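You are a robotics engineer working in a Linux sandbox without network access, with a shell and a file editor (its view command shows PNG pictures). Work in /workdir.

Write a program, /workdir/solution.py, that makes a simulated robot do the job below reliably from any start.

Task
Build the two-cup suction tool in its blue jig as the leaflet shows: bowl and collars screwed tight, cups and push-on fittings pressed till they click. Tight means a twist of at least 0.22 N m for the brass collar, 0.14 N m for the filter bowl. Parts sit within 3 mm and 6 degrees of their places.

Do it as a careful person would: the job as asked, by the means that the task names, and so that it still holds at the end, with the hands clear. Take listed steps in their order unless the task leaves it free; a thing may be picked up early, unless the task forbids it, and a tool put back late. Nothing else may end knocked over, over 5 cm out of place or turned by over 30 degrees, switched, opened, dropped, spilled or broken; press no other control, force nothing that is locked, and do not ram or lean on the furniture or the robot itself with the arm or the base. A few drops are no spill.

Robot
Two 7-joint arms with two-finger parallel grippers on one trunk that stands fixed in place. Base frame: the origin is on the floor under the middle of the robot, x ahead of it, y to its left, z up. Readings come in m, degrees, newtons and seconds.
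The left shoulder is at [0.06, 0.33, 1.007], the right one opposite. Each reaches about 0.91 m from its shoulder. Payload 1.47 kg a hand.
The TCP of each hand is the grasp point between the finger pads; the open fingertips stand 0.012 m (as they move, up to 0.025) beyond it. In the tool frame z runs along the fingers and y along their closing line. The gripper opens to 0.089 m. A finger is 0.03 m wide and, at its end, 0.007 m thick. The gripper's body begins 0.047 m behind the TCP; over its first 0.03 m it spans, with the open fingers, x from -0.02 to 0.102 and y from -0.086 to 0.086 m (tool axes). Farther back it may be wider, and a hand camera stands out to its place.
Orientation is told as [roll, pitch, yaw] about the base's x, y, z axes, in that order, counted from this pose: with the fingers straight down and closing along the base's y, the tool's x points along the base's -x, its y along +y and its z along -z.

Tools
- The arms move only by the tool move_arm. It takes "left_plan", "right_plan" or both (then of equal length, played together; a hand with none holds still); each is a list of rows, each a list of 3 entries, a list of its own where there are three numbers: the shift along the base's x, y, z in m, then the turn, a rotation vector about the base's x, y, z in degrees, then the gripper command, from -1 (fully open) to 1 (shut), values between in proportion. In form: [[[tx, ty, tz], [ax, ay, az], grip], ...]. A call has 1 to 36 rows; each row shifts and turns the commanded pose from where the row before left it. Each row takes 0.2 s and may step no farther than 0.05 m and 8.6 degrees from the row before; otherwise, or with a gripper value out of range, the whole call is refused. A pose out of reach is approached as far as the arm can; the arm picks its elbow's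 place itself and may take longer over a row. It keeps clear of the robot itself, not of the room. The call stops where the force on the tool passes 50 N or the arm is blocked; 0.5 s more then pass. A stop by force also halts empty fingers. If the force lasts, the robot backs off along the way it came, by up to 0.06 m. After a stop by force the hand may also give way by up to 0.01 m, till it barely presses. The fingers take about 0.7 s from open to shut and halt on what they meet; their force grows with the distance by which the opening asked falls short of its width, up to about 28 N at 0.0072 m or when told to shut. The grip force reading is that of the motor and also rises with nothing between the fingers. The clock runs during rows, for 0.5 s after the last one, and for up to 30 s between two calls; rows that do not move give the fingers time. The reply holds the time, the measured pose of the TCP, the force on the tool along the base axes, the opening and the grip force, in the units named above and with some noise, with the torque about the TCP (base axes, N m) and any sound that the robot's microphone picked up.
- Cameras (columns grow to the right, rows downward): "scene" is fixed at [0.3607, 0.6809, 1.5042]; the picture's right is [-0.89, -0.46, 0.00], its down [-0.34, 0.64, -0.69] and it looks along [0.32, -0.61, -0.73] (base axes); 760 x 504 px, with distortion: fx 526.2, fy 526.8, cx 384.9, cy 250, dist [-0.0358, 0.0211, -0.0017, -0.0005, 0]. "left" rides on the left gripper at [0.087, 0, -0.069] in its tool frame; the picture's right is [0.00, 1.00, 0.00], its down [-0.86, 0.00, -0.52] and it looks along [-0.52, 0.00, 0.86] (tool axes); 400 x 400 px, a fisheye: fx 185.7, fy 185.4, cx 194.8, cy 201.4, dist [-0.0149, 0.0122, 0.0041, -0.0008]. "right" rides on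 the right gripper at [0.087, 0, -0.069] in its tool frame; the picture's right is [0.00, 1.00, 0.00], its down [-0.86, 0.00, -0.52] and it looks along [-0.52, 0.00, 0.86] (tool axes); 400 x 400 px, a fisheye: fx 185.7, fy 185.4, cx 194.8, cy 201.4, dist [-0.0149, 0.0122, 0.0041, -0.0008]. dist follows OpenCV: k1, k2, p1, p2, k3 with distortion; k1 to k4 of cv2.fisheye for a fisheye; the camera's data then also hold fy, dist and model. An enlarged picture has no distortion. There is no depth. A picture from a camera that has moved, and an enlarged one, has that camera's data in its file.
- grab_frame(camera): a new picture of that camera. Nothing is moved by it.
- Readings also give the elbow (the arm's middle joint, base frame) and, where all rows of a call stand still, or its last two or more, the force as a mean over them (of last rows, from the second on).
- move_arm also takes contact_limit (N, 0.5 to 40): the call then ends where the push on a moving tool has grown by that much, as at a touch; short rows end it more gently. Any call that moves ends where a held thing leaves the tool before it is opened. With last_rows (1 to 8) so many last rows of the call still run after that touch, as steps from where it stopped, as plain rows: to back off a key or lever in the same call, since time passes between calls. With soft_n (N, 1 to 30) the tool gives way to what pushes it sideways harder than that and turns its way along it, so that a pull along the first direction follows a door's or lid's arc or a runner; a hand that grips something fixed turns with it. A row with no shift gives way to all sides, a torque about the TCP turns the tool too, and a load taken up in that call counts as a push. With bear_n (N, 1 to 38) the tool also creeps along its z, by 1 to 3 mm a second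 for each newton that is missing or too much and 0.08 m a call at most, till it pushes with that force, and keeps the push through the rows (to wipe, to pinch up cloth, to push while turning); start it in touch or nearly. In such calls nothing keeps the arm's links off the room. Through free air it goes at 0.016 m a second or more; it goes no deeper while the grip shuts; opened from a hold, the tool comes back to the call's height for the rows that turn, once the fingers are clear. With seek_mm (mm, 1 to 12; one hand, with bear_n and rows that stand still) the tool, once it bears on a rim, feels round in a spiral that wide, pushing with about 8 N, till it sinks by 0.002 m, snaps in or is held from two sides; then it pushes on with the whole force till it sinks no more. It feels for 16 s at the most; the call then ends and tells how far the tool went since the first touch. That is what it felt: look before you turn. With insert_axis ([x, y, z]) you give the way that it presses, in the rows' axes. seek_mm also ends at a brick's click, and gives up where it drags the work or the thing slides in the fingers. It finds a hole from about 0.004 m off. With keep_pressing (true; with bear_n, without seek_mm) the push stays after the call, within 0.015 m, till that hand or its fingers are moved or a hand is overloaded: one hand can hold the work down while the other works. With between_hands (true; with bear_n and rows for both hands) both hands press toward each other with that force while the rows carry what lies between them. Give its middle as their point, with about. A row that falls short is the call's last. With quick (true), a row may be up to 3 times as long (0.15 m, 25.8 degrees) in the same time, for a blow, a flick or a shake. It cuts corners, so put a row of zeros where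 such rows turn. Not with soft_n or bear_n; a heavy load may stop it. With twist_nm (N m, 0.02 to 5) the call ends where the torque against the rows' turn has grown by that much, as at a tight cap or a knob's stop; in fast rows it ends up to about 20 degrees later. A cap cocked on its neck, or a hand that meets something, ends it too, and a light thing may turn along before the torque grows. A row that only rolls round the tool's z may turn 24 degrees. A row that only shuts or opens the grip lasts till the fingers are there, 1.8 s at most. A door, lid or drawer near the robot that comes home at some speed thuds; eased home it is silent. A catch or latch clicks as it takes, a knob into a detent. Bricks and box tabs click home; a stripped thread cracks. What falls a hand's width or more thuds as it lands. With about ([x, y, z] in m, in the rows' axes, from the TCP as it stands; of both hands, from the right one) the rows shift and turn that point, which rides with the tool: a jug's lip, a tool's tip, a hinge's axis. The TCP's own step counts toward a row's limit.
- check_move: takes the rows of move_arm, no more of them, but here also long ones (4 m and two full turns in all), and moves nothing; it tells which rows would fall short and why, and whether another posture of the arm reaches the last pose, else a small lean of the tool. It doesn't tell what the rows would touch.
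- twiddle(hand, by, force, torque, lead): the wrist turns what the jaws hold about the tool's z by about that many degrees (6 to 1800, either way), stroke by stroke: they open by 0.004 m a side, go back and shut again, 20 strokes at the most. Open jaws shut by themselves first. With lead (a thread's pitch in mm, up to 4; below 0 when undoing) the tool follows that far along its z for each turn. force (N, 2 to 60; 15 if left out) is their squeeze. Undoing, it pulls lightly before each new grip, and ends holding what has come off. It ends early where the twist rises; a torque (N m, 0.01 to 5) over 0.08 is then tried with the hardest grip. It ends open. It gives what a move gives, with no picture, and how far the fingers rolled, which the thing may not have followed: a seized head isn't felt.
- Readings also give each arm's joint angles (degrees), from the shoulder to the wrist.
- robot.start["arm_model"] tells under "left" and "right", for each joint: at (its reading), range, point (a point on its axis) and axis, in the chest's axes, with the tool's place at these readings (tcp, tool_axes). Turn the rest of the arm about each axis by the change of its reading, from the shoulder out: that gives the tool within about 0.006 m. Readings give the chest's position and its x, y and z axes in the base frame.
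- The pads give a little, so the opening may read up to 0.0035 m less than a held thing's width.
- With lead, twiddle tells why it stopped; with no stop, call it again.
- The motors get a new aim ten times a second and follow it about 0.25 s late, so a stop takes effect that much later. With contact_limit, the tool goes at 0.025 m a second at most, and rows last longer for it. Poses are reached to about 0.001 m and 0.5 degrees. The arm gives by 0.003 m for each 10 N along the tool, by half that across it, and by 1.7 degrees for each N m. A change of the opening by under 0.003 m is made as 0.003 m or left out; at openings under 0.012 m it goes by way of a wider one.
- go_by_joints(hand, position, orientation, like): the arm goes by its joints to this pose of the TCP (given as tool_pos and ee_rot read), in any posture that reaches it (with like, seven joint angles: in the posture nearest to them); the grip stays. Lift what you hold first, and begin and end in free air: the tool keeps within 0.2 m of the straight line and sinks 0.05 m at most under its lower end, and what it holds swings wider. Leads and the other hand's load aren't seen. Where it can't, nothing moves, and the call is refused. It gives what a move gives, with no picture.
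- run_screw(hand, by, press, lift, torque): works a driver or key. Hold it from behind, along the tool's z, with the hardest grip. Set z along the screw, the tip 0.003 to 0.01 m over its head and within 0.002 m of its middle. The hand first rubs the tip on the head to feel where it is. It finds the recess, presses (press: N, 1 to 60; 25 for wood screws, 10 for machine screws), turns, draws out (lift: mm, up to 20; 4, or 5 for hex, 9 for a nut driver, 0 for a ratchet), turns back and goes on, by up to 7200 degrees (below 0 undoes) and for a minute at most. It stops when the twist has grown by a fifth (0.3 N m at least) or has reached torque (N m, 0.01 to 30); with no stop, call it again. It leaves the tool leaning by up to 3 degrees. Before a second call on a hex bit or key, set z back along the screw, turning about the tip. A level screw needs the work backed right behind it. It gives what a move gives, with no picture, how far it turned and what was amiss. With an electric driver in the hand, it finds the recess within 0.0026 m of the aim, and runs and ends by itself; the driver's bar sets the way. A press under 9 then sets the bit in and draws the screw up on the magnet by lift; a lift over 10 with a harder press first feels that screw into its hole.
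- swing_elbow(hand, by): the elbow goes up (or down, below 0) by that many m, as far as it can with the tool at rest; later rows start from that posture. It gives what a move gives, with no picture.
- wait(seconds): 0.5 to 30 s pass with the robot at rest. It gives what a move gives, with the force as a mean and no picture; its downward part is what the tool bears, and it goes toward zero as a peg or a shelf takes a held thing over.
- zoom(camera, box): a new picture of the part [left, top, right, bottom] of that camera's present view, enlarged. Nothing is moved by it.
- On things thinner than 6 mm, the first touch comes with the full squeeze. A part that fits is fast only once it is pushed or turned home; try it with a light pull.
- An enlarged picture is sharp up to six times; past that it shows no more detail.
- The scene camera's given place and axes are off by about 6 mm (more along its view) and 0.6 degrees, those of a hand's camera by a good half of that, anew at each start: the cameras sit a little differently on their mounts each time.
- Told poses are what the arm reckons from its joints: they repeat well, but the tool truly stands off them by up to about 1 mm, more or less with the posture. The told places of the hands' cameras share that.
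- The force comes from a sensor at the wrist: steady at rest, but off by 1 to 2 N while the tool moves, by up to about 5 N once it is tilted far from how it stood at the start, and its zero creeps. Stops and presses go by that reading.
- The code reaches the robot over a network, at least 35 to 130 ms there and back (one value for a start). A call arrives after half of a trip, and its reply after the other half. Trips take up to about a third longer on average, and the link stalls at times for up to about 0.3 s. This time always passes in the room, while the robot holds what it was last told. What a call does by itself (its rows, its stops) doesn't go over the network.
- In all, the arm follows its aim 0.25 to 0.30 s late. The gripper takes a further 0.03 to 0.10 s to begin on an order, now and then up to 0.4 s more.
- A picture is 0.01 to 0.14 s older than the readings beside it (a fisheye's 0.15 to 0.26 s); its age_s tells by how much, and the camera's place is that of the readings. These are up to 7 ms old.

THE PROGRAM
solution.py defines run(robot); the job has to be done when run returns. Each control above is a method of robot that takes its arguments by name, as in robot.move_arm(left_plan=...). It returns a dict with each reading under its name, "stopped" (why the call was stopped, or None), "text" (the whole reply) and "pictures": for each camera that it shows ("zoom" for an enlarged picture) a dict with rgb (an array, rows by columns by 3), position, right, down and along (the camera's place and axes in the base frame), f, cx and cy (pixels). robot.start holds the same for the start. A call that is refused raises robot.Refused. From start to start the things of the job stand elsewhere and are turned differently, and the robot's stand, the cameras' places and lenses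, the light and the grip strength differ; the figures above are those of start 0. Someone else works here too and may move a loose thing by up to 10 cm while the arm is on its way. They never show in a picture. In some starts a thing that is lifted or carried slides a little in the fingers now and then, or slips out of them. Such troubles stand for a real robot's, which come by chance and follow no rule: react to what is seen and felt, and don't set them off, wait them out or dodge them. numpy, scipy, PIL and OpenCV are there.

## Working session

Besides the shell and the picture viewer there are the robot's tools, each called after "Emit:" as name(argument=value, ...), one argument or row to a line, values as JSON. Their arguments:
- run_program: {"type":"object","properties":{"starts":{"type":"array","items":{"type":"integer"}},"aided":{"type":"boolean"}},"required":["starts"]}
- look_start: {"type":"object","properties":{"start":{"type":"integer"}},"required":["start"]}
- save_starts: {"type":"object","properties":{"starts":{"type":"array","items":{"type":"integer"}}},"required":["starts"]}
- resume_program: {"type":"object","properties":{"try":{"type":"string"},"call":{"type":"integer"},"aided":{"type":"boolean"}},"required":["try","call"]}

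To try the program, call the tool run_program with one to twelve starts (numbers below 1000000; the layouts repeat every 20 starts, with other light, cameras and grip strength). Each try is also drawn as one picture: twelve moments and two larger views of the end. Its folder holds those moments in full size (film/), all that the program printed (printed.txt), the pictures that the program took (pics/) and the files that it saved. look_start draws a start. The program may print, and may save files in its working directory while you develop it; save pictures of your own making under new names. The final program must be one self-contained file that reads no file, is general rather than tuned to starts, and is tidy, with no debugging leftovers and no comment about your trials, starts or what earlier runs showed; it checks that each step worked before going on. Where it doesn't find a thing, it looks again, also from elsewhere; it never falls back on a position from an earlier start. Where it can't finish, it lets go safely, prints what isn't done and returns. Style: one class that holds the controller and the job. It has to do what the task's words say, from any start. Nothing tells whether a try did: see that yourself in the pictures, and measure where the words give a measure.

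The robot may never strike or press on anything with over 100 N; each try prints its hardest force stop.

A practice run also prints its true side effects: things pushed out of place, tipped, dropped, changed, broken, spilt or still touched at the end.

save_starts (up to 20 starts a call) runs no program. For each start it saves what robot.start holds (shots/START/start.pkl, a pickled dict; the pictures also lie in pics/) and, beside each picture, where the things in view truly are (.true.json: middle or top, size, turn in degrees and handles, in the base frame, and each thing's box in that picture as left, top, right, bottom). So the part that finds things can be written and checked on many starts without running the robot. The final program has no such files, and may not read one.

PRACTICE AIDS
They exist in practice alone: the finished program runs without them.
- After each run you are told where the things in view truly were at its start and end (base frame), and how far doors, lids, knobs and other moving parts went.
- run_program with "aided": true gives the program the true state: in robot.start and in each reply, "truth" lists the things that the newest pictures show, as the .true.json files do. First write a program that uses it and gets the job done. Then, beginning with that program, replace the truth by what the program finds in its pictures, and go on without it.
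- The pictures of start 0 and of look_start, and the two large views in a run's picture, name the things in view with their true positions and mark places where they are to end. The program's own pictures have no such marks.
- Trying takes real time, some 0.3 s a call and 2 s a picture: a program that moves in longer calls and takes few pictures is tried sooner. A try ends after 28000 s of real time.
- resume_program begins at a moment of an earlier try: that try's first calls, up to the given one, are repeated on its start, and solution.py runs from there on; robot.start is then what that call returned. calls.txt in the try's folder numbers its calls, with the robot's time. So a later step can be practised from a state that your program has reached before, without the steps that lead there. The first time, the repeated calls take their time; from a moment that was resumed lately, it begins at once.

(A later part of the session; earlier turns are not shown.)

```bash
cd /workdir/dev/src; cat p2_vision* p3_look* p4_find*
```

```text
    # ---- cameras: pictures and the fitting of edges

    def view(self, hand, picture):
        """A picture with its camera's corrected place, ready for measuring."""
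        image = cv2.GaussianBlur(picture["rgb"].astype(np.float32), (0, 0), 0.7)
        told = np.array([picture["right"], picture["down"], picture["along"]]).T
        fingers = hand_solids(self.width(hand))[5:] + hand_solids(0)[:1]
        view = Record(hand=hand, image=image / np.median(image), f=picture["f"], told=(picture["position"], told),
                      middle=np.array([picture["cx"], picture["cy"]]), tool=self.tool(hand),
                      fingers=placed(fingers, *self.tool(hand), 1.5 * MM))
        return self.corrected(view, self.arms[hand].eye)

    @staticmethod
    def corrected(view, eye):
        position, axes = view.told
        view.position, view.axes = position + axes @ eye[:3] * MM, axes @ turn(eye[3:])
        return view

    def zoom(self, hand, points):
        """An enlarged picture that holds the given points."""
        arm = self.arms[hand]
        arm.lens = arm.lens or self.robot.grab_frame(camera=hand)["pictures"][hand]
        position, axes = self.tool(hand)
        local = (points - position - axes @ CAMERA_AT) @ axes @ CAMERA_AXES
        flat = np.clip(local[:, :2] / np.maximum(local[:, 2:], 0.02), -1.4, 1.4)
        middle, half = (flat.max(0) + flat.min(0)) / 2, max(np.ptp(flat, axis=0).max() / 2, 0.17)
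        corners = middle + half * np.array([[[-1, -1], [-1, 1]], [[1, -1], [1, 1]]])
        radius = np.linalg.norm(corners, axis=2, keepdims=True) + 1e-9
        bent = corners / radius * np.arctan(radius) * arm.lens["f"] + (arm.lens["cx"], arm.lens["cy"])
        edges = bent[0, :, 0].max(), bent[:, 0, 1].max(), bent[1, :, 0].min(), bent[:, 1, 1].min()
        reply = self.robot.zoom(camera=hand, box=[int(round(v)) for v in np.clip(edges, 0, 400)])
        return self.view(hand, reply["pictures"]["zoom"])

    @staticmethod
    def edges(view, solids, others=()):
        """The points of the solids' edges that a view should show, with their normals in it."""
        scale = np.linalg.norm(solids[0].centre - view.position) / view.f
        spacing = max(4 * scale, 0.8 * MM)
        found = [contours(solid, view.position, spacing) for solid in solids]
        points, ways = np.vstack([f[0] for f in found]), np.vstack([f[1] for f in found])
        open_to_view = np.repeat([s.paint == "inner" and unit(view.position - s.centre) @ s.axes[:, 2] > 0.65
                                  for s in solids], [len(f[0]) for f in found])
        places = pixels(view, points)
        along = pixels(view, points + 0.1 * MM * ways) - places
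        keep = ((places > 6) & (places < np.array(view.image.shape[1::-1]) - 6)).all(1)
        keep &= open_to_view | ~hidden(points, view.position, solids)
        keep &= ~hidden(points, view.position, [*others, *view.fingers])
        return Record(view=view, points=points[keep], normals=unit(along[keep][:, ::-1] * (1, -1)),
                      length=keep.sum() * spacing / MM)

    @staticmethod
    def contrast(edge, places):
        """From 0 to 1: how clearly the picture changes across the edges, put at these places."""
        image, normals = edge.view.image, 1.5 * edge.normals
        across = np.linalg.norm(sample(image, places + normals) - sample(image, places - normals), axis=-1)
        normals = normals[:, ::-1] * (1, -1)
        along = np.linalg.norm(sample(image, places + normals) - sample(image, places - normals), axis=-1)
        excess = np.maximum(across - along, 0)
        return excess / (excess + 0.2)

    @staticmethod
    def seek(edge, places, reach):
        """The offsets in pixels from places to the likeliest edges across them, and their weights."""
        steps = np.arange(-np.ceil(2 * reach + 2), np.ceil(2 * reach + 2) + 0.1, 0.5)
        lines = places[:, None] + steps[:, None] * edge.normals[:, None]
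        aside = (edge.normals[:, ::-1] * (1, -1))[:, None]
        profile = sum(sample(edge.view.image, lines + side * aside) for side in (-1.5, 0, 1.5)) / 3
        slope = np.linalg.norm(profile[:, 4:] - profile[:, :-4], axis=2)
        left, mid, right = slope[:, :-2], slope[:, 1:-1], slope[:, 2:]
        merit = mid / (mid + 0.15) * ((mid >= left) & (mid > right)) * np.exp(-0.5 * (steps[3:-3] / reach) ** 2)
        index = np.arange(len(places)), merit.argmax(1)
        left, mid, right = left[index], mid[index], right[index]
        offsets = steps[3:-3][index[1]] + 0.25 * np.clip((right - left) / (2 * mid - left - right + 1e-9), -1, 1)
        return offsets, (mid / (mid + 0.15)) ** 2 * (merit[index] > 0.02)

    def fit(self, edges, where, spread, start=None, reaches=(4, 3, 2, 1.5, 1.5)):
        """The change that lays edges best onto their pictures, and the share that then lies on one.

        where(edge, change) gives an edge's pixels; spread tells how far each unknown may well be off.
        """
        spread = np.array(spread, float)
        change = np.zeros(len(spread)) if start is None else np.array(start, float)
        free = np.flatnonzero(spread)
        for reach in reaches:
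            places = [where(edge, change) for edge in edges]
            offsets, weights = map(np.concatenate, zip(*(self.seek(e, p, reach) for e, p in zip(edges, places))))
            slopes = np.array([np.concatenate([((where(e, change + nudge) - p) * e.normals).sum(1) / 0.01
                                               for e, p in zip(edges, places)])
                               for nudge in 0.01 * np.eye(len(spread))[free]]).T
            step = np.zeros(len(free))
            for _ in range(4):
                trust = weights / (1 + ((offsets - slopes @ step) / (0.5 * reach)) ** 2) ** 2
                normal = slopes.T @ (slopes * trust[:, None]) + np.diag(spread[free] ** -2)
                step = np.linalg.solve(normal, slopes.T @ (trust * offsets) - change[free] / spread[free] ** 2)
            change[free] += step
        share = np.mean((np.abs(offsets - slopes @ step) < 1.5) & (weights > 0.12)) if len(offsets) else 0.0
        return change, share

    def search(self, edge, where, changes):
        """The one of many changes that brings edges onto the most contrast."""
        places = np.array([where(edge, change) for change in changes])
        return changes[self.contrast(edge, places).mean(1).argmax()]

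    # ---- cameras: where to look from

    def viewpoints(self, hand, point, bearings, tilts, ranges, slants):
        """Poses from which a hand's camera looks at a point, each with its strain and line of sight.

        A bearing is a yaw counted from the arm's direction; a slant lies between fingers and sight.
        """
        bearing, tilt, far, slant = (a.ravel() for a in np.meshgrid(bearings, tilts, ranges, np.radians(slants)))
        poses = np.zeros((len(far), 5))
        poses[:, 3], poses[:, 4] = heading(point - self.arms[hand].shoulder) + bearing, tilt
        axes = attitude(poses)
        sight = np.cos(slant)[:, None] * axes[..., 2] - np.sin(slant)[:, None] * axes[..., 0]
        poses[:, :3] = point - far[:, None] * sight - axes @ CAMERA_AT
        return poses, self.solve(hand, poses)[1], sight

    def go_to_best(self, hand, poses, costs):
        """Travels to the cheapest pose that is clear and can be got to."""
        tried = 0
        for index in np.argsort(costs)[:min(np.isfinite(costs).sum(), 60)]:
            if self.clearance(poses[index][None], self.outline(hand), far=0.03)[0] > 0.025:
                if self.travel(hand, poses[index], must=False):
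                    return True
                tried += 1
                if tried == 4:
                    break
        return False

    def look_down(self, hand, point, height, bearings=(150, 180, 210)):
        """Brings a hand's camera as nearly above a point as it will go."""
        poses, strain, sight = self.viewpoints(hand, point, bearings, (10, 20, 30, 40), height, (10, 20))
        turning = np.abs(poses[:, 3] - self.pose(hand)[3]) / 400
        return self.go_to_best(hand, poses, strain + 6 * np.hypot(*sight[:, :2].T) ** 2 + turning)

    def look_aslant(self, hand, point, bearings):
        """Brings a hand's camera near a point, to look at it from halfway between above and beside."""
        poses, strain, sight = self.viewpoints(hand, point, bearings, (-20, -10, 0, 10), (0.2, 0.24), (10, 20))
        return self.go_to_best(hand, poses, strain + 10 * np.abs(sight[:, 2] + 0.8))

    @staticmethod
    def square(point, half):
        return point + half * np.array([[1, 1, 0], [1, -1, 0], [-1, 1, 0], [-1, -1, 0]])

    def bar_views(self, hand):
        """Pictures of both halves of the bar from four sides."""
        views, jig = [], self.jig
        half = np.array([(-30, 0, 0), (30, 0, 0), (-30, 158, 0), (30, 158, 0), (0, 135, 100)])
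        stances = (((20, 35, 50), -20), ((100, 120, 140), 10), ((170, 190, 210), 35), ((310, 325, 340), -20))
        for bearings, lean in stances:
            poses, strain, _ = self.viewpoints(hand, jig.position, bearings, lean + np.arange(-15, 16, 5),
                                               (0.26, 0.29, 0.33), (5, 15, 25))
            far = np.linalg.norm(poses[:, :3] - jig.position, axis=1)
            if self.go_to_best(hand, poses, strain + np.abs(poses[:, 4] - lean) / 20 + 10 * far):
                for side in (-1, 1):
                    views.append(self.zoom(hand, jig.position + half * (1, side, 1) * MM @ jig.axes.T))
        return views

    # ---- finding the jig, the leaflet and the table's edge

    @staticmethod
    def plain_tints(view):
        """Brightness and two hues of each pixel against the picture's usual colour."""
        return (np.log((view.image / np.median(view.image, (0, 1)) + 0.1) / 1.1) @ HUES).astype(np.float32)

    def find_jig(self, view):
        """The jig, from the two blue blocks at the ends of its bar, or None."""
        tints, top = self.plain_tints(view), self.table.z + BAR_TOP
        blue = cv2.dilate((tints[..., 1] < -0.25).astype(np.uint8), np.ones((5, 5)))
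        spots = on_level(view, cv2.connectedComponentsWithStats(blue)[3][1:], top)
        best, found = 0.45, None
        for a, b in combinations(spots, 2):
            if not 0.24 < np.linalg.norm(a - b) < 0.33:
                continue
            jig = Record(kind="jig", position=(a + b) / 2, axes=turn([0, 0, heading(a - b) - 90]))
            edge = self.edges(view, placed(BAR[:1] + STAND, jig.position, jig.axes))

            def where(edge, change):
                return pixels(view, moved(edge.points, change, jig.position))

            changes = np.array([(x, y, 0, 0, 0, yaw) for x, y in grid(18, 3, 2) for yaw in range(-4, 5, 2)])
            change, share = self.fit([edge], where, [9, 9, 0, 0, 0, 3], self.search(edge, where, changes), (2, 1.5))
            if share > best:
                best, found = share, shifted(jig, change, jig.position)
        if found is not None:
            head = np.hstack([grid(0.008, 0.004, 2) + (0, 0.06), np.full((25, 1), 0.005)])
            near, far = (sample(tints, pixels(view, found.position + side * head @ found.axes.T))[:, 0].mean()
                         for side in (np.array([1, 1, 1]), np.array([-1, -1, 1])))
            found.axes = found.axes @ turn([0, 0, 0 if near > far else 180])
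        return found

    def find_leaflet(self, view):
        """The leaflet, from the outline of its bright front behind the jig, or None."""
        tints = cv2.GaussianBlur(self.plain_tints(view), (0, 0), 1)
        paper = tints[..., 0] + tints[..., 1]
        foot = [[(0, y, 6 * way) for y in range(-195, 200, 30)] for way in (1, -1)]
        sides = [[(0, side * (210 - 6 * way), z) for z in range(15, 200, 25) for side in (-1, 1)] for way in (1, -1)]
        rim = np.concatenate([foot, sides], 1) * MM @ SHEET[0].axes.T
        places = np.array(list(product(np.arange(0.05, 0.42, 0.007), np.arange(-0.35, 0.36, 0.009), [-BAR_TOP])))
        best, found = 0.06, None
        for yaw in range(-45, 46, 2):
            axes = turn([0, 0, yaw])
            values = sample(paper, pixels(view, (self.jig.position + places)[:, None, None] + rim @ axes.T))
            scores = np.clip(values[:, 0] - values[:, 1], -0.15, 0.15).mean(1)
            if scores.max() > best:
                best = scores.max()
                found = Record(kind="leaflet", position=self.jig.position + places[scores.argmax()], axes=axes)
        return found

    def find_front(self, view):
        """Where the table ends toward the robot."""
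        xs = self.jig.position[0] - np.arange(0.06, 0.45, 0.003)
        ys = self.jig.position[1] + np.arange(-0.35, 0.35, 0.01)
        places = pixels(view, np.stack(np.broadcast_arrays(xs[:, None], ys, self.table.z), -1))
        seen = sample((~cover(view, view.fingers)).astype(np.float32), places) > 0.9
        seen &= ((places > 0) & (places < view.image.shape[1::-1])).all(2)
        grey = (np.abs(sample(self.plain_tints(view), places)) < (0.45, 0.12, 0.08)).all(2)
        ended = (grey & seen).sum(1) <= 0.4 * seen.sum(1)
        return xs[ended.argmax() if ended.any() else -1]

    def register(self, hand, views):
        """Lays the bar onto views of it by moving the jig and a hand's camera; tells the share that fits."""
        jig, arm = self.jig, self.arms[hand]
        bar, stand = (placed(solids, jig.position, jig.axes) for solids in (BAR, STAND))
        edges = [self.edges(self.corrected(view, arm.eye), bar, stand) for view in views]
        for index, edge in enumerate(edges):
            places = pixels(edge.view, edge.points)
            shift = self.search(edge, lambda _, step: places + step, grid(36, 2, 2))
            edge.stance, edge.target = 12 + 3 * (index // 2), places + shift

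        def where(edge, change):
            view = self.corrected(copy(edge.view), change[6:12])
            return pixels(view, moved(edge.points, change, jig.position) + change[edge.stance:][:3] * MM)

        def misses(change):
            return np.concatenate([(where(e, change) - e.target).mean(0) for e in edges] + [change / (spread + 1e-3)])

        spread = np.array([5, 5, 0, 0, 0, 1] + [3, 3, 3, 0.4, 0.4, 0.4] + [0.5] * (3 * len(views) // 2))
        start = least_squares(misses, np.zeros(len(spread)), loss="soft_l1").x
        change, share = self.fit(edges, where, spread, start, (4, 3, 2, 2, 1.5))
        arm.eye, self.jig = change[6:12], shifted(jig, change, jig.position)
        self.note("register", hand, share, change[:12], np.abs(change[12:]).max())
        return share

    def calibrate(self, hand):
        """Finds from views of the bar how a hand's camera sits and where the jig is for that arm."""
        tries = [(0.0, self.arms[hand].eye, self.jig)]
        for _ in range(3):
            views = self.bar_views(hand)
            for _ in range(2 if len(views) > 4 else 0):
                tries.append((self.register(hand, views), self.arms[hand].eye, self.jig))
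            share, self.arms[hand].eye, self.jig = max(tries, key=lambda attempt: attempt[0])
            self.arms[hand].jig, self.arms[hand].seat = self.jig, self.jig.position
            if share > 0.68:
                return
        if share < 0.5:
            raise RuntimeError(f"the {hand} camera does not show the bar well enough")
```

```bash
cd /workdir/dev/src; cat p5_parts*
```

```text
    # ---- finding parts

    def prepare(self, view, level):
        """Readies a view for finding parts that rest at a level; tells whether it shows enough of the table.

        Clear are the pixels that nothing hides at that level; plain are those of them whose
        colour can be trusted, with neither the floor nor the leaflet behind.
        """
        places = np.stack(np.meshgrid(*map(np.arange, view.image.shape[1::-1])), -1)
        points, fixed = on_level(view, places, self.table.z), self.obstacles([*self.loose, self.leaflet])
        load = self.arms[view.hand].load
        near = view.fingers + ([] if load is None else placed(solids_of(load), *view.tool, 0.003))
        paper = solids_of(self.leaflet, margin=0.007) if self.leaflet else []
        table = self.on_table(points, 0.004) & ~cover(view, paper)
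        bare = table & ~cover(view, fixed + near)
        if bare.mean() < 0.08:
            return False
        view.level, view.clear = level, ~cover(view, [s for s in fixed if top_of(s) > level + 0.003] + near)
        view.plain = view.clear & table
        view.scale = view.f * MM / ((points[bare].mean(0) - view.position) @ view.axes[:, 2])
        view.evidence = self.evidence(self.tints(view, bare), view.plain)
        return True

    def on_table(self, points, margin):
        aside = np.abs(points[..., 1] - self.jig.position[1])
        return (points[..., 0] > self.table.front + margin) & (aside < BENCH - margin)

    def tints(self, view, bare):
        """Brightness and two hues of each pixel against the table round it."""
        small = cv2.resize(view.image, None, fx=0.25, fy=0.25, interpolation=cv2.INTER_AREA)
        seen = cv2.resize(bare.astype(np.uint8), small.shape[1::-1], interpolation=cv2.INTER_NEAREST) > 0
        usual = np.median(small[seen], 0)
        small = np.clip(np.where(seen[..., None], 150 * small / usual, 150), 1, 255).round().astype(np.uint8)
        reach = int(min(14 * view.scale, 60)) + 1
        small = cv2.medianBlur(np.pad(small, ((reach,), (reach,), (0,)), constant_values=150), 2 * reach + 1)
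        ground = cv2.blur(small[reach:-reach, reach:-reach] / 150, (5, 5)) * usual
        ratio = np.log((view.image / cv2.resize(ground, bare.shape[::-1]) + 0.1) / 1.1)
        return ratio @ HUES

    @staticmethod
    def evidence(tints, mask):
        """For each paint a map, from -1 up, of how much likelier it is than the table or anything else.

        Steel in a glare looks white, and yellow in the shade looks ochre.
        """
        logs = {paint: -4 * np.log1p((((tints - mean) / spread) ** 2).sum(2) / 5) - np.log(spread).sum()
                for paint, (mean, spread) in PAINTS.items()}
        other = np.logaddexp(logs.pop("table"), 0.5)
        logs.update(steel=np.maximum(logs["steel"], logs["white"]),
                    yellow=np.maximum(logs["yellow"], logs.pop("ochre")))
        return {paint: (np.clip((log - other) / 3, -1, 2) * mask).astype(np.float32) for paint, log in logs.items()}

    def match(self, view, body, slack=14):
        """Slides a part's painted outline over the evidence: its best score, and the part there."""
        far = np.linalg.norm(middle(body) - view.position)
        centre = pixels(view, middle(body))
        beside = on_level(view, centre, view.level + 0.012) + MM * np.eye(3)
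        scale = np.linalg.norm(pixels(view, beside) - centre, axis=1).max()
        half, slack = int(34 * scale), int(slack * scale)
        shrink = max(scale / 0.8, 1)
        solids = sorted(solids_of(body, "look"), key=lambda s: -np.linalg.norm(s.centre - view.position))
        size = int(2 * half / shrink) + 1
        solids = [s for s in solids if s.paint != "inner"]
        labels, paints = np.zeros((size, size), np.uint8), sorted({s.paint for s in solids})
        for solid in solids:
            if solid.paint != "hole" or np.linalg.norm(solid.centre - view.position) < far:
                corners = np.round(16 * ((silhouette(view, solid) - centre + half) / shrink)).astype(np.int32)
                cv2.fillConvexPoly(labels, corners, paints.index(solid.paint) + 1, shift=4)
        steps = np.arange(size + 2 * int(slack / shrink)) * shrink - half - int(slack / shrink) * shrink
        window = (np.stack(np.meshgrid(steps, steps), -1) + centre).astype(np.float32)
        scores = sum(cv2.matchTemplate(cv2.remap(view.evidence[paint], window, None, cv2.INTER_LINEAR),
                                       (labels == index + 1).astype(np.float32), cv2.TM_CCORR)
                     for index, paint in enumerate(paints) if paint != "hole")
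        _, score, _, place = cv2.minMaxLoc(scores)
        point = on_level(view, centre + steps[list(place)] + half, middle(body)[2])
        found = Record(kind=body.kind, position=body.position + point - middle(body), axes=body.axes)
        return score * (shrink / scale) ** 2, score / max((labels > 0).sum(), 1), found

    def refine(self, view, body, slack):
        """A resting part laid onto its edges in a picture, the share of them that fits, and their length."""
        turning, others = not on_round_end(body), solids_of(self.jig)
        pivot, axes = middle(body), turn([0, 0, heading(body.axes[:, 0]) * leans(body)])
        edge = self.edges(view, solids_of(body, "look"), others)
        if len(edge.points) < 20:
            return body, 0.0, 0.0

        def where(edge, change):
            return pixels(view, moved(edge.points, change, pivot, axes))

        shifts = np.pad(grid(slack, 1.5, 2), ((0, 0), (0, 4)))
        steps = pixels(view, pivot + shifts[:, :3] * MM) - pixels(view, pivot)
        turns = np.outer((-12, -6, 0, 6, 12) if turning else (0,), np.eye(6)[5])
        scores = np.array([self.contrast(edge, where(edge, spin) + steps[:, None]).mean(1) for spin in turns])
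        best = np.unravel_index(scores.argmax(), scores.shape)
        body = shifted(body, turns[best[0]] + shifts[best[1]], pivot)
        pivot, axes = middle(body), turn(turns[best[0], 3:]) @ axes
        edge = self.edges(view, solids_of(body, "look"), others)
        change, share = self.fit([edge], where, [3, 3, 0, 6 * leans(body), 0, 6 * turning], reaches=(3, 2, 1.5, 1.5))
        return shifted(body, change, pivot, axes), share, edge.length

    def guesses(self, view, kind, point, groups):
        """Parts of a kind, in the likeliest attitudes of each group, laid onto the colours and edges round a point."""
        for group in groups:
            matches = [self.match(view, resting(kind, axes, point)) for axes in group]
            scores = np.array([match[0] for match in matches])
            peaks = (scores >= np.roll(scores, 1)) & (scores >= np.roll(scores, -1)) | (scores > 0.97 * scores.max())
            for index, slack in product([i for i in np.argsort(-scores) if peaks[i] and scores[i] > 50][:4], (1.5, 6)):
                body, body.share, length = self.refine(view, matches[index][2], slack)
                score, fill, _ = self.match(view, body, 0)
                body.merit = score + 5 * length * (body.share - 0.7)
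                body.quality = body.share * np.clip(2 * fill + 0.3, 0, 1)
                yield body

    def explain(self, view, kind, point):
        """The part of a kind that best explains a picture round a point, or None; it leans only beside a prop."""
        guesses = list(self.guesses(view, kind, point, postures(kind)))
        props = self.obstacles([part for part in self.loose if np.linalg.norm(middle(part) - point) < 0.03])
        if all(body.share < 0.65 for body in guesses) and self.gap(point[None, None], props, 0.05)[0] < 0.04:
            guesses += [body for body in self.guesses(view, kind, point, slopes(kind)) if body.share > 0.6
                        and leans(body) and self.gap(self.cargo(body)[None], props, 0.01)[0] < 0.003]
        return max(guesses, key=lambda body: body.merit, default=None)

    def find_parts(self, view, kinds):
        """The loose parts that a picture shows, each with a weight: how well it shows them."""
        guesses, parts = [], []
        for kind in kinds:
            known = KINDS[kind]
            blurred = cv2.GaussianBlur(view.evidence[known.mark], (0, 0), 2 * view.scale)
            _, _, stats, centres = cv2.connectedComponentsWithStats((blurred > 0.15).astype(np.uint8))
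            radius = known.girth.min() / 2
            points = [on_level(view, centre, view.level + radius)
                      for centre in centres[1:][stats[1:, cv2.CC_STAT_AREA] > 50 * view.scale ** 2]]
            points += [middle(old) for old in self.loose
                       if old.kind == kind and self.share_on(view, view.plain, old) > 0.6
                       and all(np.linalg.norm(middle(old) - point) > 0.02 for point in points)]
            guesses += [self.explain(view, kind, np.append(point[:2], view.level)) for point in points]
        taken = np.zeros_like(view.clear)
        for body in sorted(filter(None, guesses), key=lambda body: -body.merit):
            mask = cover(view, solids_of(body))
            if (mask & taken).sum() < 0.25 * mask.sum():
                taken |= cv2.dilate(mask.astype(np.uint8), np.ones((5, 5))) > 0
                clear, plain = self.share_on(view, view.clear, body), self.share_on(view, view.plain, body)
                body.quality *= clear ** 2 * min(4 * plain, 1)
                sight = view.position - middle(body)
                body.weight = body.quality ** 2 * unit(sight)[2] * min(view.f * MM / np.linalg.norm(sight), 2)
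                if body.quality > 0.3 and body.merit > 80 and self.supported(body, view.level):
                    parts.append(body)
        return parts

    @staticmethod
    def share_on(view, mask, body):
        """The share of a part's outline that lies on a mask of a picture."""
        block = solids_of(body)[0]
        return min((cover(view, [block]) & mask).sum() / cv2.contourArea(silhouette(view, block)), 1)

    def supported(self, body, level):
        """Whether the table or the jig is there to bear a part that rests at a level."""
        under = np.append(middle(body)[:2], level - 0.001)
        if level > self.table.z:
            return self.gap(under[None, None], solids_of(self.jig), 0.01)[0] < 0.003
        return self.on_table(under, -0.004)

    def take_in(self, view):
        """Brings the list of loose parts up to date with a picture."""
        if not self.prepare(view, self.table.z):
            return
        finished = [sites[0].kind for sites in self.steps if all(site.done for site in sites)]
        found, kept = self.find_parts(view, [kind for kind in COUNTS if kind not in finished]), []
        for old in [part for part in self.loose if part.kind not in finished]:
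            same = [new for new in found if np.linalg.norm(middle(new) - middle(old)) < 0.017]
            if same:
                found = [new for new in found if not any(new is other for other in same)]
                if same[0].weight > 0.8 * old.weight:
                    vars(old).update(vars(same[0]))
                    found += same[1:]
            elif (self.on_bench(old) and self.share_on(view, view.plain, old) > 0.6
                  and self.match(view, old, 3)[1] < 0.05):
                self.last_seen = middle(old)
                continue
            kept.append(old)
        self.loose = kept + found

    def search_jig(self, view, kind, sightings):
        """Looks for a part on the jig's plate and bar; it counts once two views from different sides agree."""
        for level in self.table.z + np.array([PLATE_TOP, BAR_TOP]):
            for part in self.find_parts(view, [kind]) if self.prepare(view, level) else []:
                part.sight, part.urgency = unit(view.position - middle(part)), 2
                if part.quality < 0.55:
                    continue
                same = [other for other in sightings if np.linalg.norm(middle(part) - middle(other)) < 0.004
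                        and part.axes[2] @ other.axes[2] > 0.9 and part.sight @ other.sight < 0.95]
                sightings.append(part)
                if same and all(np.linalg.norm(middle(part) - middle(other)) > 0.017 for other in self.loose):
                    self.loose.append(max([part] + same, key=lambda body: body.quality))
```

```bash
cd /workdir/dev/src; cat p6_plan*
```

```text
    # ---- planning: which hand takes a part, how, and where to

    def yaws(self, hand, point, first=0.0, spacing=15.0):
        """The yaws of a series that a wrist can take at a point."""
        least = heading(point - self.arms[hand].shoulder) + 15
        return np.arange(least + (first - least) % spacing, least + 330, spacing)

    def strain(self, hand, poses):
        """How hard it is for an arm to come down to poses, and how like they are to ones that went wrong."""
        low, high = self.solve(hand, np.vstack([poses, raised(poses, HOVER + 0.02)]))[1].reshape(2, -1)
        alike = [(np.abs(poses - pose) < (0.06, 0.06, 1, 25, 12)).all(1)
                 for other, pose in self.shunned if other == hand]
        return np.maximum(low, high) + 2.5 * sum(alike)

    def way_out(self, pose):
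        """The direction in which a hand leaves a pose: up, or back along its fingers from under the bar."""
        tips = pose[:3] + hand_points(40)[hand_points(40)[:, 2] > 0] @ attitude(pose).T
        bar = placed(BAR[:1], self.jig.position, self.jig.axes, 0.003)
        under = pose[2] < self.jig.position[2] - 0.01 and hidden(tips, pose[:3] + 10 * UP, bar).any()
        return -attitude(pose)[:, 2] if under else UP

    def crowding(self, pose, width, without=(), heights=(0, 0.012, 0.025, 0.04, 0.055, HOVER)):
        """How tight it is for a hand to come down to a pose: infinite where it would touch something."""
        points, way = hand_points(round(width / MM)), self.way_out(pose)
        poses = np.array([raised(pose, height, way) for height in heights])
        if self.clearance(poses[:1], points[::5], without, MM)[0] < 0:
            return np.inf
        pads, rest = (self.clearance(poses, points[which], without).min()
                      for which in (points[:, 2] > -0.02, points[:, 2] <= -0.02))
        if pads < 0.0002 or rest < 0.0005:
            return np.inf
        return max(1 - pads / 0.006, 0) ** 2 + 3 * max(1 - rest / 0.012, 0) ** 2 + 8 * (rest < 0.003)

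    @staticmethod
    def cheapest(options, extra, most=60):
        """The option that costs least with an extra that is slow to reckon, or None."""
        best = None
        for option in sorted((o for o in options if np.isfinite(o.cost)), key=lambda o: o.cost)[:most]:
            if best and option.cost >= best.cost:
                break
            option.cost += extra(option)
            if option.cost < (best.cost if best else np.inf):
                best = option
        return best

    def approach(self, grasp, part):
        """Chooses how far the fingers open for a grasp, and tells how tight that is."""
        for spare, cost in ((0.016, 0), (0.009, 1.5)):
            grasp.opening = grasp.width + spare
            cost += self.crowding(grasp.pose, grasp.opening, [part])
            if np.isfinite(cost):
                break
        return cost

    def grasps(self, part, tipping=False, thorough=False):
        """The best grasp of a part for each hand, each tilt and, unless it stands on a round end, each side."""
        known, standing, found = KINDS[part.kind], on_round_end(part), []
        level = [axis for axis in range(2 if tipping else 3) if abs(part.axes[2, axis]) < 0.5]
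        tilts = TIPPING_TILTS if tipping else STEEP_TILTS if thorough else TILTS
        for hand in HANDS:
            groups = []
            for axis, tilt in product(level[:1] if standing else level, tilts):
                yaws = self.yaws(hand, part.position, heading(part.axes[:, axis]) + 90, 15 if standing else 180)
                skews = SKEWS if thorough and not standing else (0,)
                options = [Record(**vars(pinch(part, yaw + skew, tilt, tipping, offset)), skew=skew)
                           for yaw, skew, offset in product(yaws, skews, OFFSETS if thorough else OFFSETS[:1])
                           if offset != BY_CORNER or (abs(skew) < 20 and (standing or axis == 2 or not known.round))]
                if tipping and abs(part.axes[2, 2]) < 0.5:
                    options = [o for o in options if o.normal[2] > 0.9 or (known.either_way and o.normal[2] < -0.9)]
                for option in options:
                    option.hand, option.part = hand, part
                    option.cost = (max(-tilt, 0) / 45) ** 2 + (0 if tipping else (tilt / 35) ** 2) + 2 * (axis == 2)
                    option.cost += bool(option.offset[0]) + 2 * option.offset[1] + (option.offset == BY_CORNER)
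                    option.cost += abs(option.skew) / 6
                groups.append(options)
            every = [option for options in groups for option in options]
            if every:
                for option, strain in zip(every, self.strain(hand, np.array([option.pose for option in every]))):
                    option.cost += strain
            found += [self.cheapest(options, lambda option: self.approach(option, part), 200) for options in groups]
        return list(filter(None, found))

    def site_poses(self, hand, site, grasp, spacing=15.0):
        """The poses at which a held part is let down on its site."""
        point, first = self.on_bar(site, site.rest).position, 0.0
        if not KINDS[site.kind].round:
            first, spacing = heading(self.jig.axes[:, 0]) + 90 * (abs(grasp.held.axes[1, 0]) > 0.5), 180
        return setting(grasp.held, grasp.normal, point, self.yaws(hand, point, first, spacing))

    def letting_go(self, option, site, width):
        """Chooses how far above its site a part is let go, and tells what that costs."""
        slides = site.twist is None and site.entry - site.rest > 0.03
        costs = {}
        for drop in (0, 0.002, 0.008, 0.015, 0.022, 0.03) if slides else (0,):
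            heights = np.arange(drop, max(site.entry - site.rest + 0.03, HOVER), 0.012)
            costs[drop] = 60 * drop + max(self.crowding(option.pose, width + spare, [site], heights)
                                          for spare in (0, 0.012))
            if costs[drop] < 60 * drop + 1:
                break
        option.drop = min(costs, key=costs.get)
        return costs[option.drop]

    def direct_move(self, part, site):
        """The best way to take an upright part straight to its site, or None."""
        def place(grasp):
            poses = self.site_poses(grasp.hand, site, grasp)
            options = [Record(pose=pose, cost=strain + abs(pose[3] - grasp.pose[3]) / 400)
                       for pose, strain in zip(poses, self.strain(grasp.hand, poses))]
            grasp.goal = self.cheapest(options, lambda option: self.letting_go(option, site, grasp.width))
            return grasp.goal.cost if grasp.goal else np.inf

        return self.cheapest(self.grasps(part), place)

    def spots(self, part):
        """Free points on the table before and beside the jig, with what each costs."""
        x, y = np.meshgrid(np.arange(self.table.front + 0.055, self.jig.position[0] + 0.06, 0.015),
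                           self.jig.position[1] + np.arange(-0.42, 0.42, 0.015))
        points = np.stack([x.ravel(), y.ravel(), np.full(x.size, self.table.z)], 1)
        room = self.gap(points[:, None] + 0.004 * UP, self.obstacles([part]), 0.075)
        costs = 4 * (1 - room / 0.075) ** 2 + 8 * points[:, 1] ** 2 + 4 * np.maximum(points[:, 0] - 0.6, 0)
        costs += 8 * np.maximum(1 - (points[:, 0] - self.table.front) / 0.16, 0) ** 2
        costs += 2 * np.linalg.norm(points - middle(part), axis=1)
        costs[room < KINDS[part.kind].girth.max() / 2 + 0.016] = np.inf
        chosen = []
        while np.isfinite(costs).any() and len(chosen) < 16:
            chosen.append((points[costs.argmin()], costs.min()))
            costs[np.linalg.norm(points - chosen[-1][0], axis=1) < 0.045] = np.inf
        return chosen

    def outlook(self, part, instead, site):
        """What it would cost to get on with a part that rested elsewhere."""
        loose, self.loose = self.loose, [part] + [other for other in self.loose if other is not instead]
        if upright(part):
            costs = [move.cost for move in filter(None, [self.direct_move(part, site)])]
        else:
            later = 5 if abs(part.axes[2, 2]) < 0.5 else 15
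            costs = [later + grasp.cost for grasp in self.grasps(part, True)]
        self.loose = loose
        return min(costs, default=40)

    def staging_move(self, grasps, site):
        """The best way to put a part down on the table, so that it can be got on with, or None."""
        options, outlooks = [], {}
        spots = self.spots(grasps[0].part) if grasps else []
        for grasp in sorted(grasps, key=lambda grasp: grasp.cost)[:5]:
            trials = [(index, yaw) for index, (point, _) in enumerate(spots)
                      for yaw in self.yaws(grasp.hand, point, spacing=20)]
            if not trials:
                continue
            indices, yaws = map(np.array, zip(*trials))
            poses = setting(grasp.held, grasp.normal, np.array([spots[i][0] for i in indices]), yaws)
            for index, pose, strain in zip(indices, poses, self.strain(grasp.hand, poses)):
                result = in_room(grasp.held, pose[:3], attitude(pose))
                facing = 0 if KINDS[result.kind].either_way else 1 + result.axes[0, 2]
                cost = grasp.cost + spots[index][1] + strain + facing + abs(pose[3] - grasp.pose[3]) / 400
                options.append(Record(grasp=grasp, pose=pose, result=result, index=index, cost=cost))

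        def extra(option):
            grasp, result = option.grasp, option.result
            cost = self.crowding(option.pose, grasp.width + 0.014, [grasp.part])
            key = (option.index, *np.round(result.axes[2]), 0 if on_round_end(result) else round(option.pose[3]))
            if np.isfinite(cost) and key not in outlooks:
                outlooks[key] = self.outlook(result, grasp.part, site) if len(outlooks) < 8 else np.inf
            return cost + outlooks.get(key, np.inf)

        best = self.cheapest(options, extra, 400)
        if best:
            best.grasp.goal, best.grasp.cost = best, best.cost
        return best and best.grasp

    def leanings(self, part):
        """The hands, yaws and tilts in which the shut fingertips best get near a part's top."""
        top, found = np.append(middle(part)[:2], top_of(solids_of(part)[0])), {}
        for hand, aside in product(HANDS, ((0, 0, 0), (0.012, 0, 0), (0, 0.02, 0), (0, -0.02, 0))):
            poses = touching(top + aside, 0, self.yaws(hand, top, spacing=7.5), range(-40, 75, 5))
            for pose, strain in zip(poses, self.strain(hand, poses)):
                if np.isfinite(strain) and not np.isfinite(found.get((hand, *pose[3:]), np.inf)):
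                    found[hand, pose[3], pose[4]] = strain + self.crowding(pose, 0, [part])
        return sorted((key for key in found if np.isfinite(found[key])), key=found.get)[:120]

    def shoving(self, part):
        """The best way to shove a part with the shut fingers toward where a hand can take it, or None."""
        points, solids, leanings = self.cargo(part), self.obstacles([part]), self.leanings(part)
        moves = []
        for far, angle in product((0.025, 0.05, 0.09), range(0, 360, 15) if leanings else ()):
            way = far * turn([0, 0, angle])[:, 0]
            room = self.gap(points + np.linspace(0, 1, 12)[:, None, None] * way, solids, 0.004)
            free = room.min() >= min(room[0], 0.002) - 0.0005 and room[-1] > 0.001
            if free and self.on_table(middle(part) + way, 0.05):
                beside = abs((middle(part) + way - self.jig.position) @ self.jig.axes[:, 1])
                moves.append(Record(part=part, way=way, opening=0, cost=20 * far + 50 * max(0.24 - beside, 0)))

        def blocking(touch):
            poses = between(touch.pose, touch.end, 0.008)[::-1]
            cost = self.crowding(touch.pose, 0, [part]) + self.crowding(touch.end, 0, [part])
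            free = np.isfinite(cost) and all(np.isfinite(self.crowding(pose, 0, [part], (0,))) for pose in poses)
            return cost if free else np.inf

        def extra(move):
            touches = []
            for hand in {key[0] for key in leanings}:
                poses = np.array([behind(points, unit(move.way), *key[1:], share) for key in leanings if key[0] == hand
                                  for share in (0.15, 0.45, 0.72)])
                ends = raised(poses, 1, move.way + GAP * unit(move.way))
                costs = np.maximum(self.strain(hand, poses), self.strain(hand, ends))
                costs += np.tile((0, 1, 3), len(poses) // 3)
                costs += 4 * (1 - np.abs(attitude(poses)[..., 1] @ unit(move.way)))
                touches += [Record(hand=hand, pose=pose, end=end, cost=cost)
                            for pose, end, cost in zip(poses, ends, costs)]
            touch = self.cheapest(touches, blocking, 150)
            if touch is None:
                return np.inf
            move.hand, move.pose, move.end = touch.hand, touch.pose, touch.end
            moved_on = shifted(part, np.append(move.way / MM, (0, 0, 0)), part.position)
            loose, self.loose = self.loose, [other for other in self.loose if other is not part]
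            outlook, self.loose = min([grasp.cost for grasp in self.grasps(moved_on)] + [20]), loose
            return touch.cost / 2 + outlook

        return self.cheapest(moves, extra, 80)

    def relocation(self, part, site):
        """The best way to bring a part as it rests to a better spot, or None."""
        grasps = self.grasps(part)
        if min((grasp.cost for grasp in grasps), default=np.inf) > 6:
            grasps = self.grasps(part, thorough=True)
        return self.staging_move(grasps, site) or self.shoving(part)

    def next_move(self, part, site):
        """The next transfer that brings a part nearer to its site, or None."""
        if leans(part):
            return self.relocation(part, site)
        best = self.direct_move(part, site) if upright(part) else self.staging_move(self.grasps(part, True), site)
        if best and best.cost < (6 if upright(part) else 11):
            return best
        other = self.relocation(part, site)
        return other if other and (not best or other.cost < best.cost - 1) else best

    def look_ahead(self):
        """Marks the newly found parts that will be hard to get at once the steps before theirs are done."""
        loose, steps, self.steps = self.loose, self.steps, leaflet_steps()
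        for sites in self.steps:
            for part in loose:
                if part.kind == sites[0].kind and not hasattr(part, "urgency"):
                    part.urgency = 3 * (min((grasp.cost for grasp in self.grasps(part)), default=np.inf) > 6)
            self.loose = [part for part in self.loose if part.kind != sites[0].kind]
            for site in sites:
                site.foot = site.seat
        self.loose, self.steps = loose, steps

    def stroke(self, site):
        """The hand and the row of poses with which a threaded part is turned farthest, or None."""
        part, options = self.on_bar(site, site.rest), []
        for hand, tilt in product(HANDS, TILTS):
            grasp = pinch(part, 0, tilt)
            poses = self.site_poses(hand, site, grasp, 10)[::-1]
            strain = self.strain(hand, poses)
            options.append(Record(hand=hand, grasp=grasp, poses=poses, strain=strain,
                                  cost=20 / max((strain < 3).sum(), 1e-9) + abs(tilt) / 30))

        def shortening(option):
            heights = (site.seat - site.rest, 0, 0.02)
            free = [strain < 3 and self.crowding(pose, option.grasp.width + 0.01, [site], heights) < 2
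                    for pose, strain in zip(option.poses, option.strain)]
            ends = np.flatnonzero(np.diff([False, *free, False])).reshape(-1, 2)
            first, last = max(ends, key=lambda end: end[1] - end[0], default=(0, 0))
            option.poses = option.poses[first:last]
            return 20 / (last - first) - 20 / len(np.flatnonzero(option.strain < 3)) if last - first > 3 else np.inf

        return self.cheapest(options, shortening)

    def push(self, site):
        """The hand and the pose with which the fingertips bear on a part's top, or None."""
        part, options = self.on_bar(site, site.foot), []
        block = solids_of(part)[0]
        for hand in HANDS:
            poses = touching(block.centre + block.half[2] * UP, site.tips, self.yaws(hand, part.position), TILTS)
            options += [Record(hand=hand, pose=pose, cost=strain + (pose[4] / 20) ** 2 + 0.5 * self.arms[hand].parked
                               + abs(pose[3] - self.pose(hand)[3]) / 400)
                        for pose, strain in zip(poses, self.strain(hand, poses))]
        return self.cheapest(options, lambda option: self.crowding(option.pose, site.tips, [site]), 150)
```

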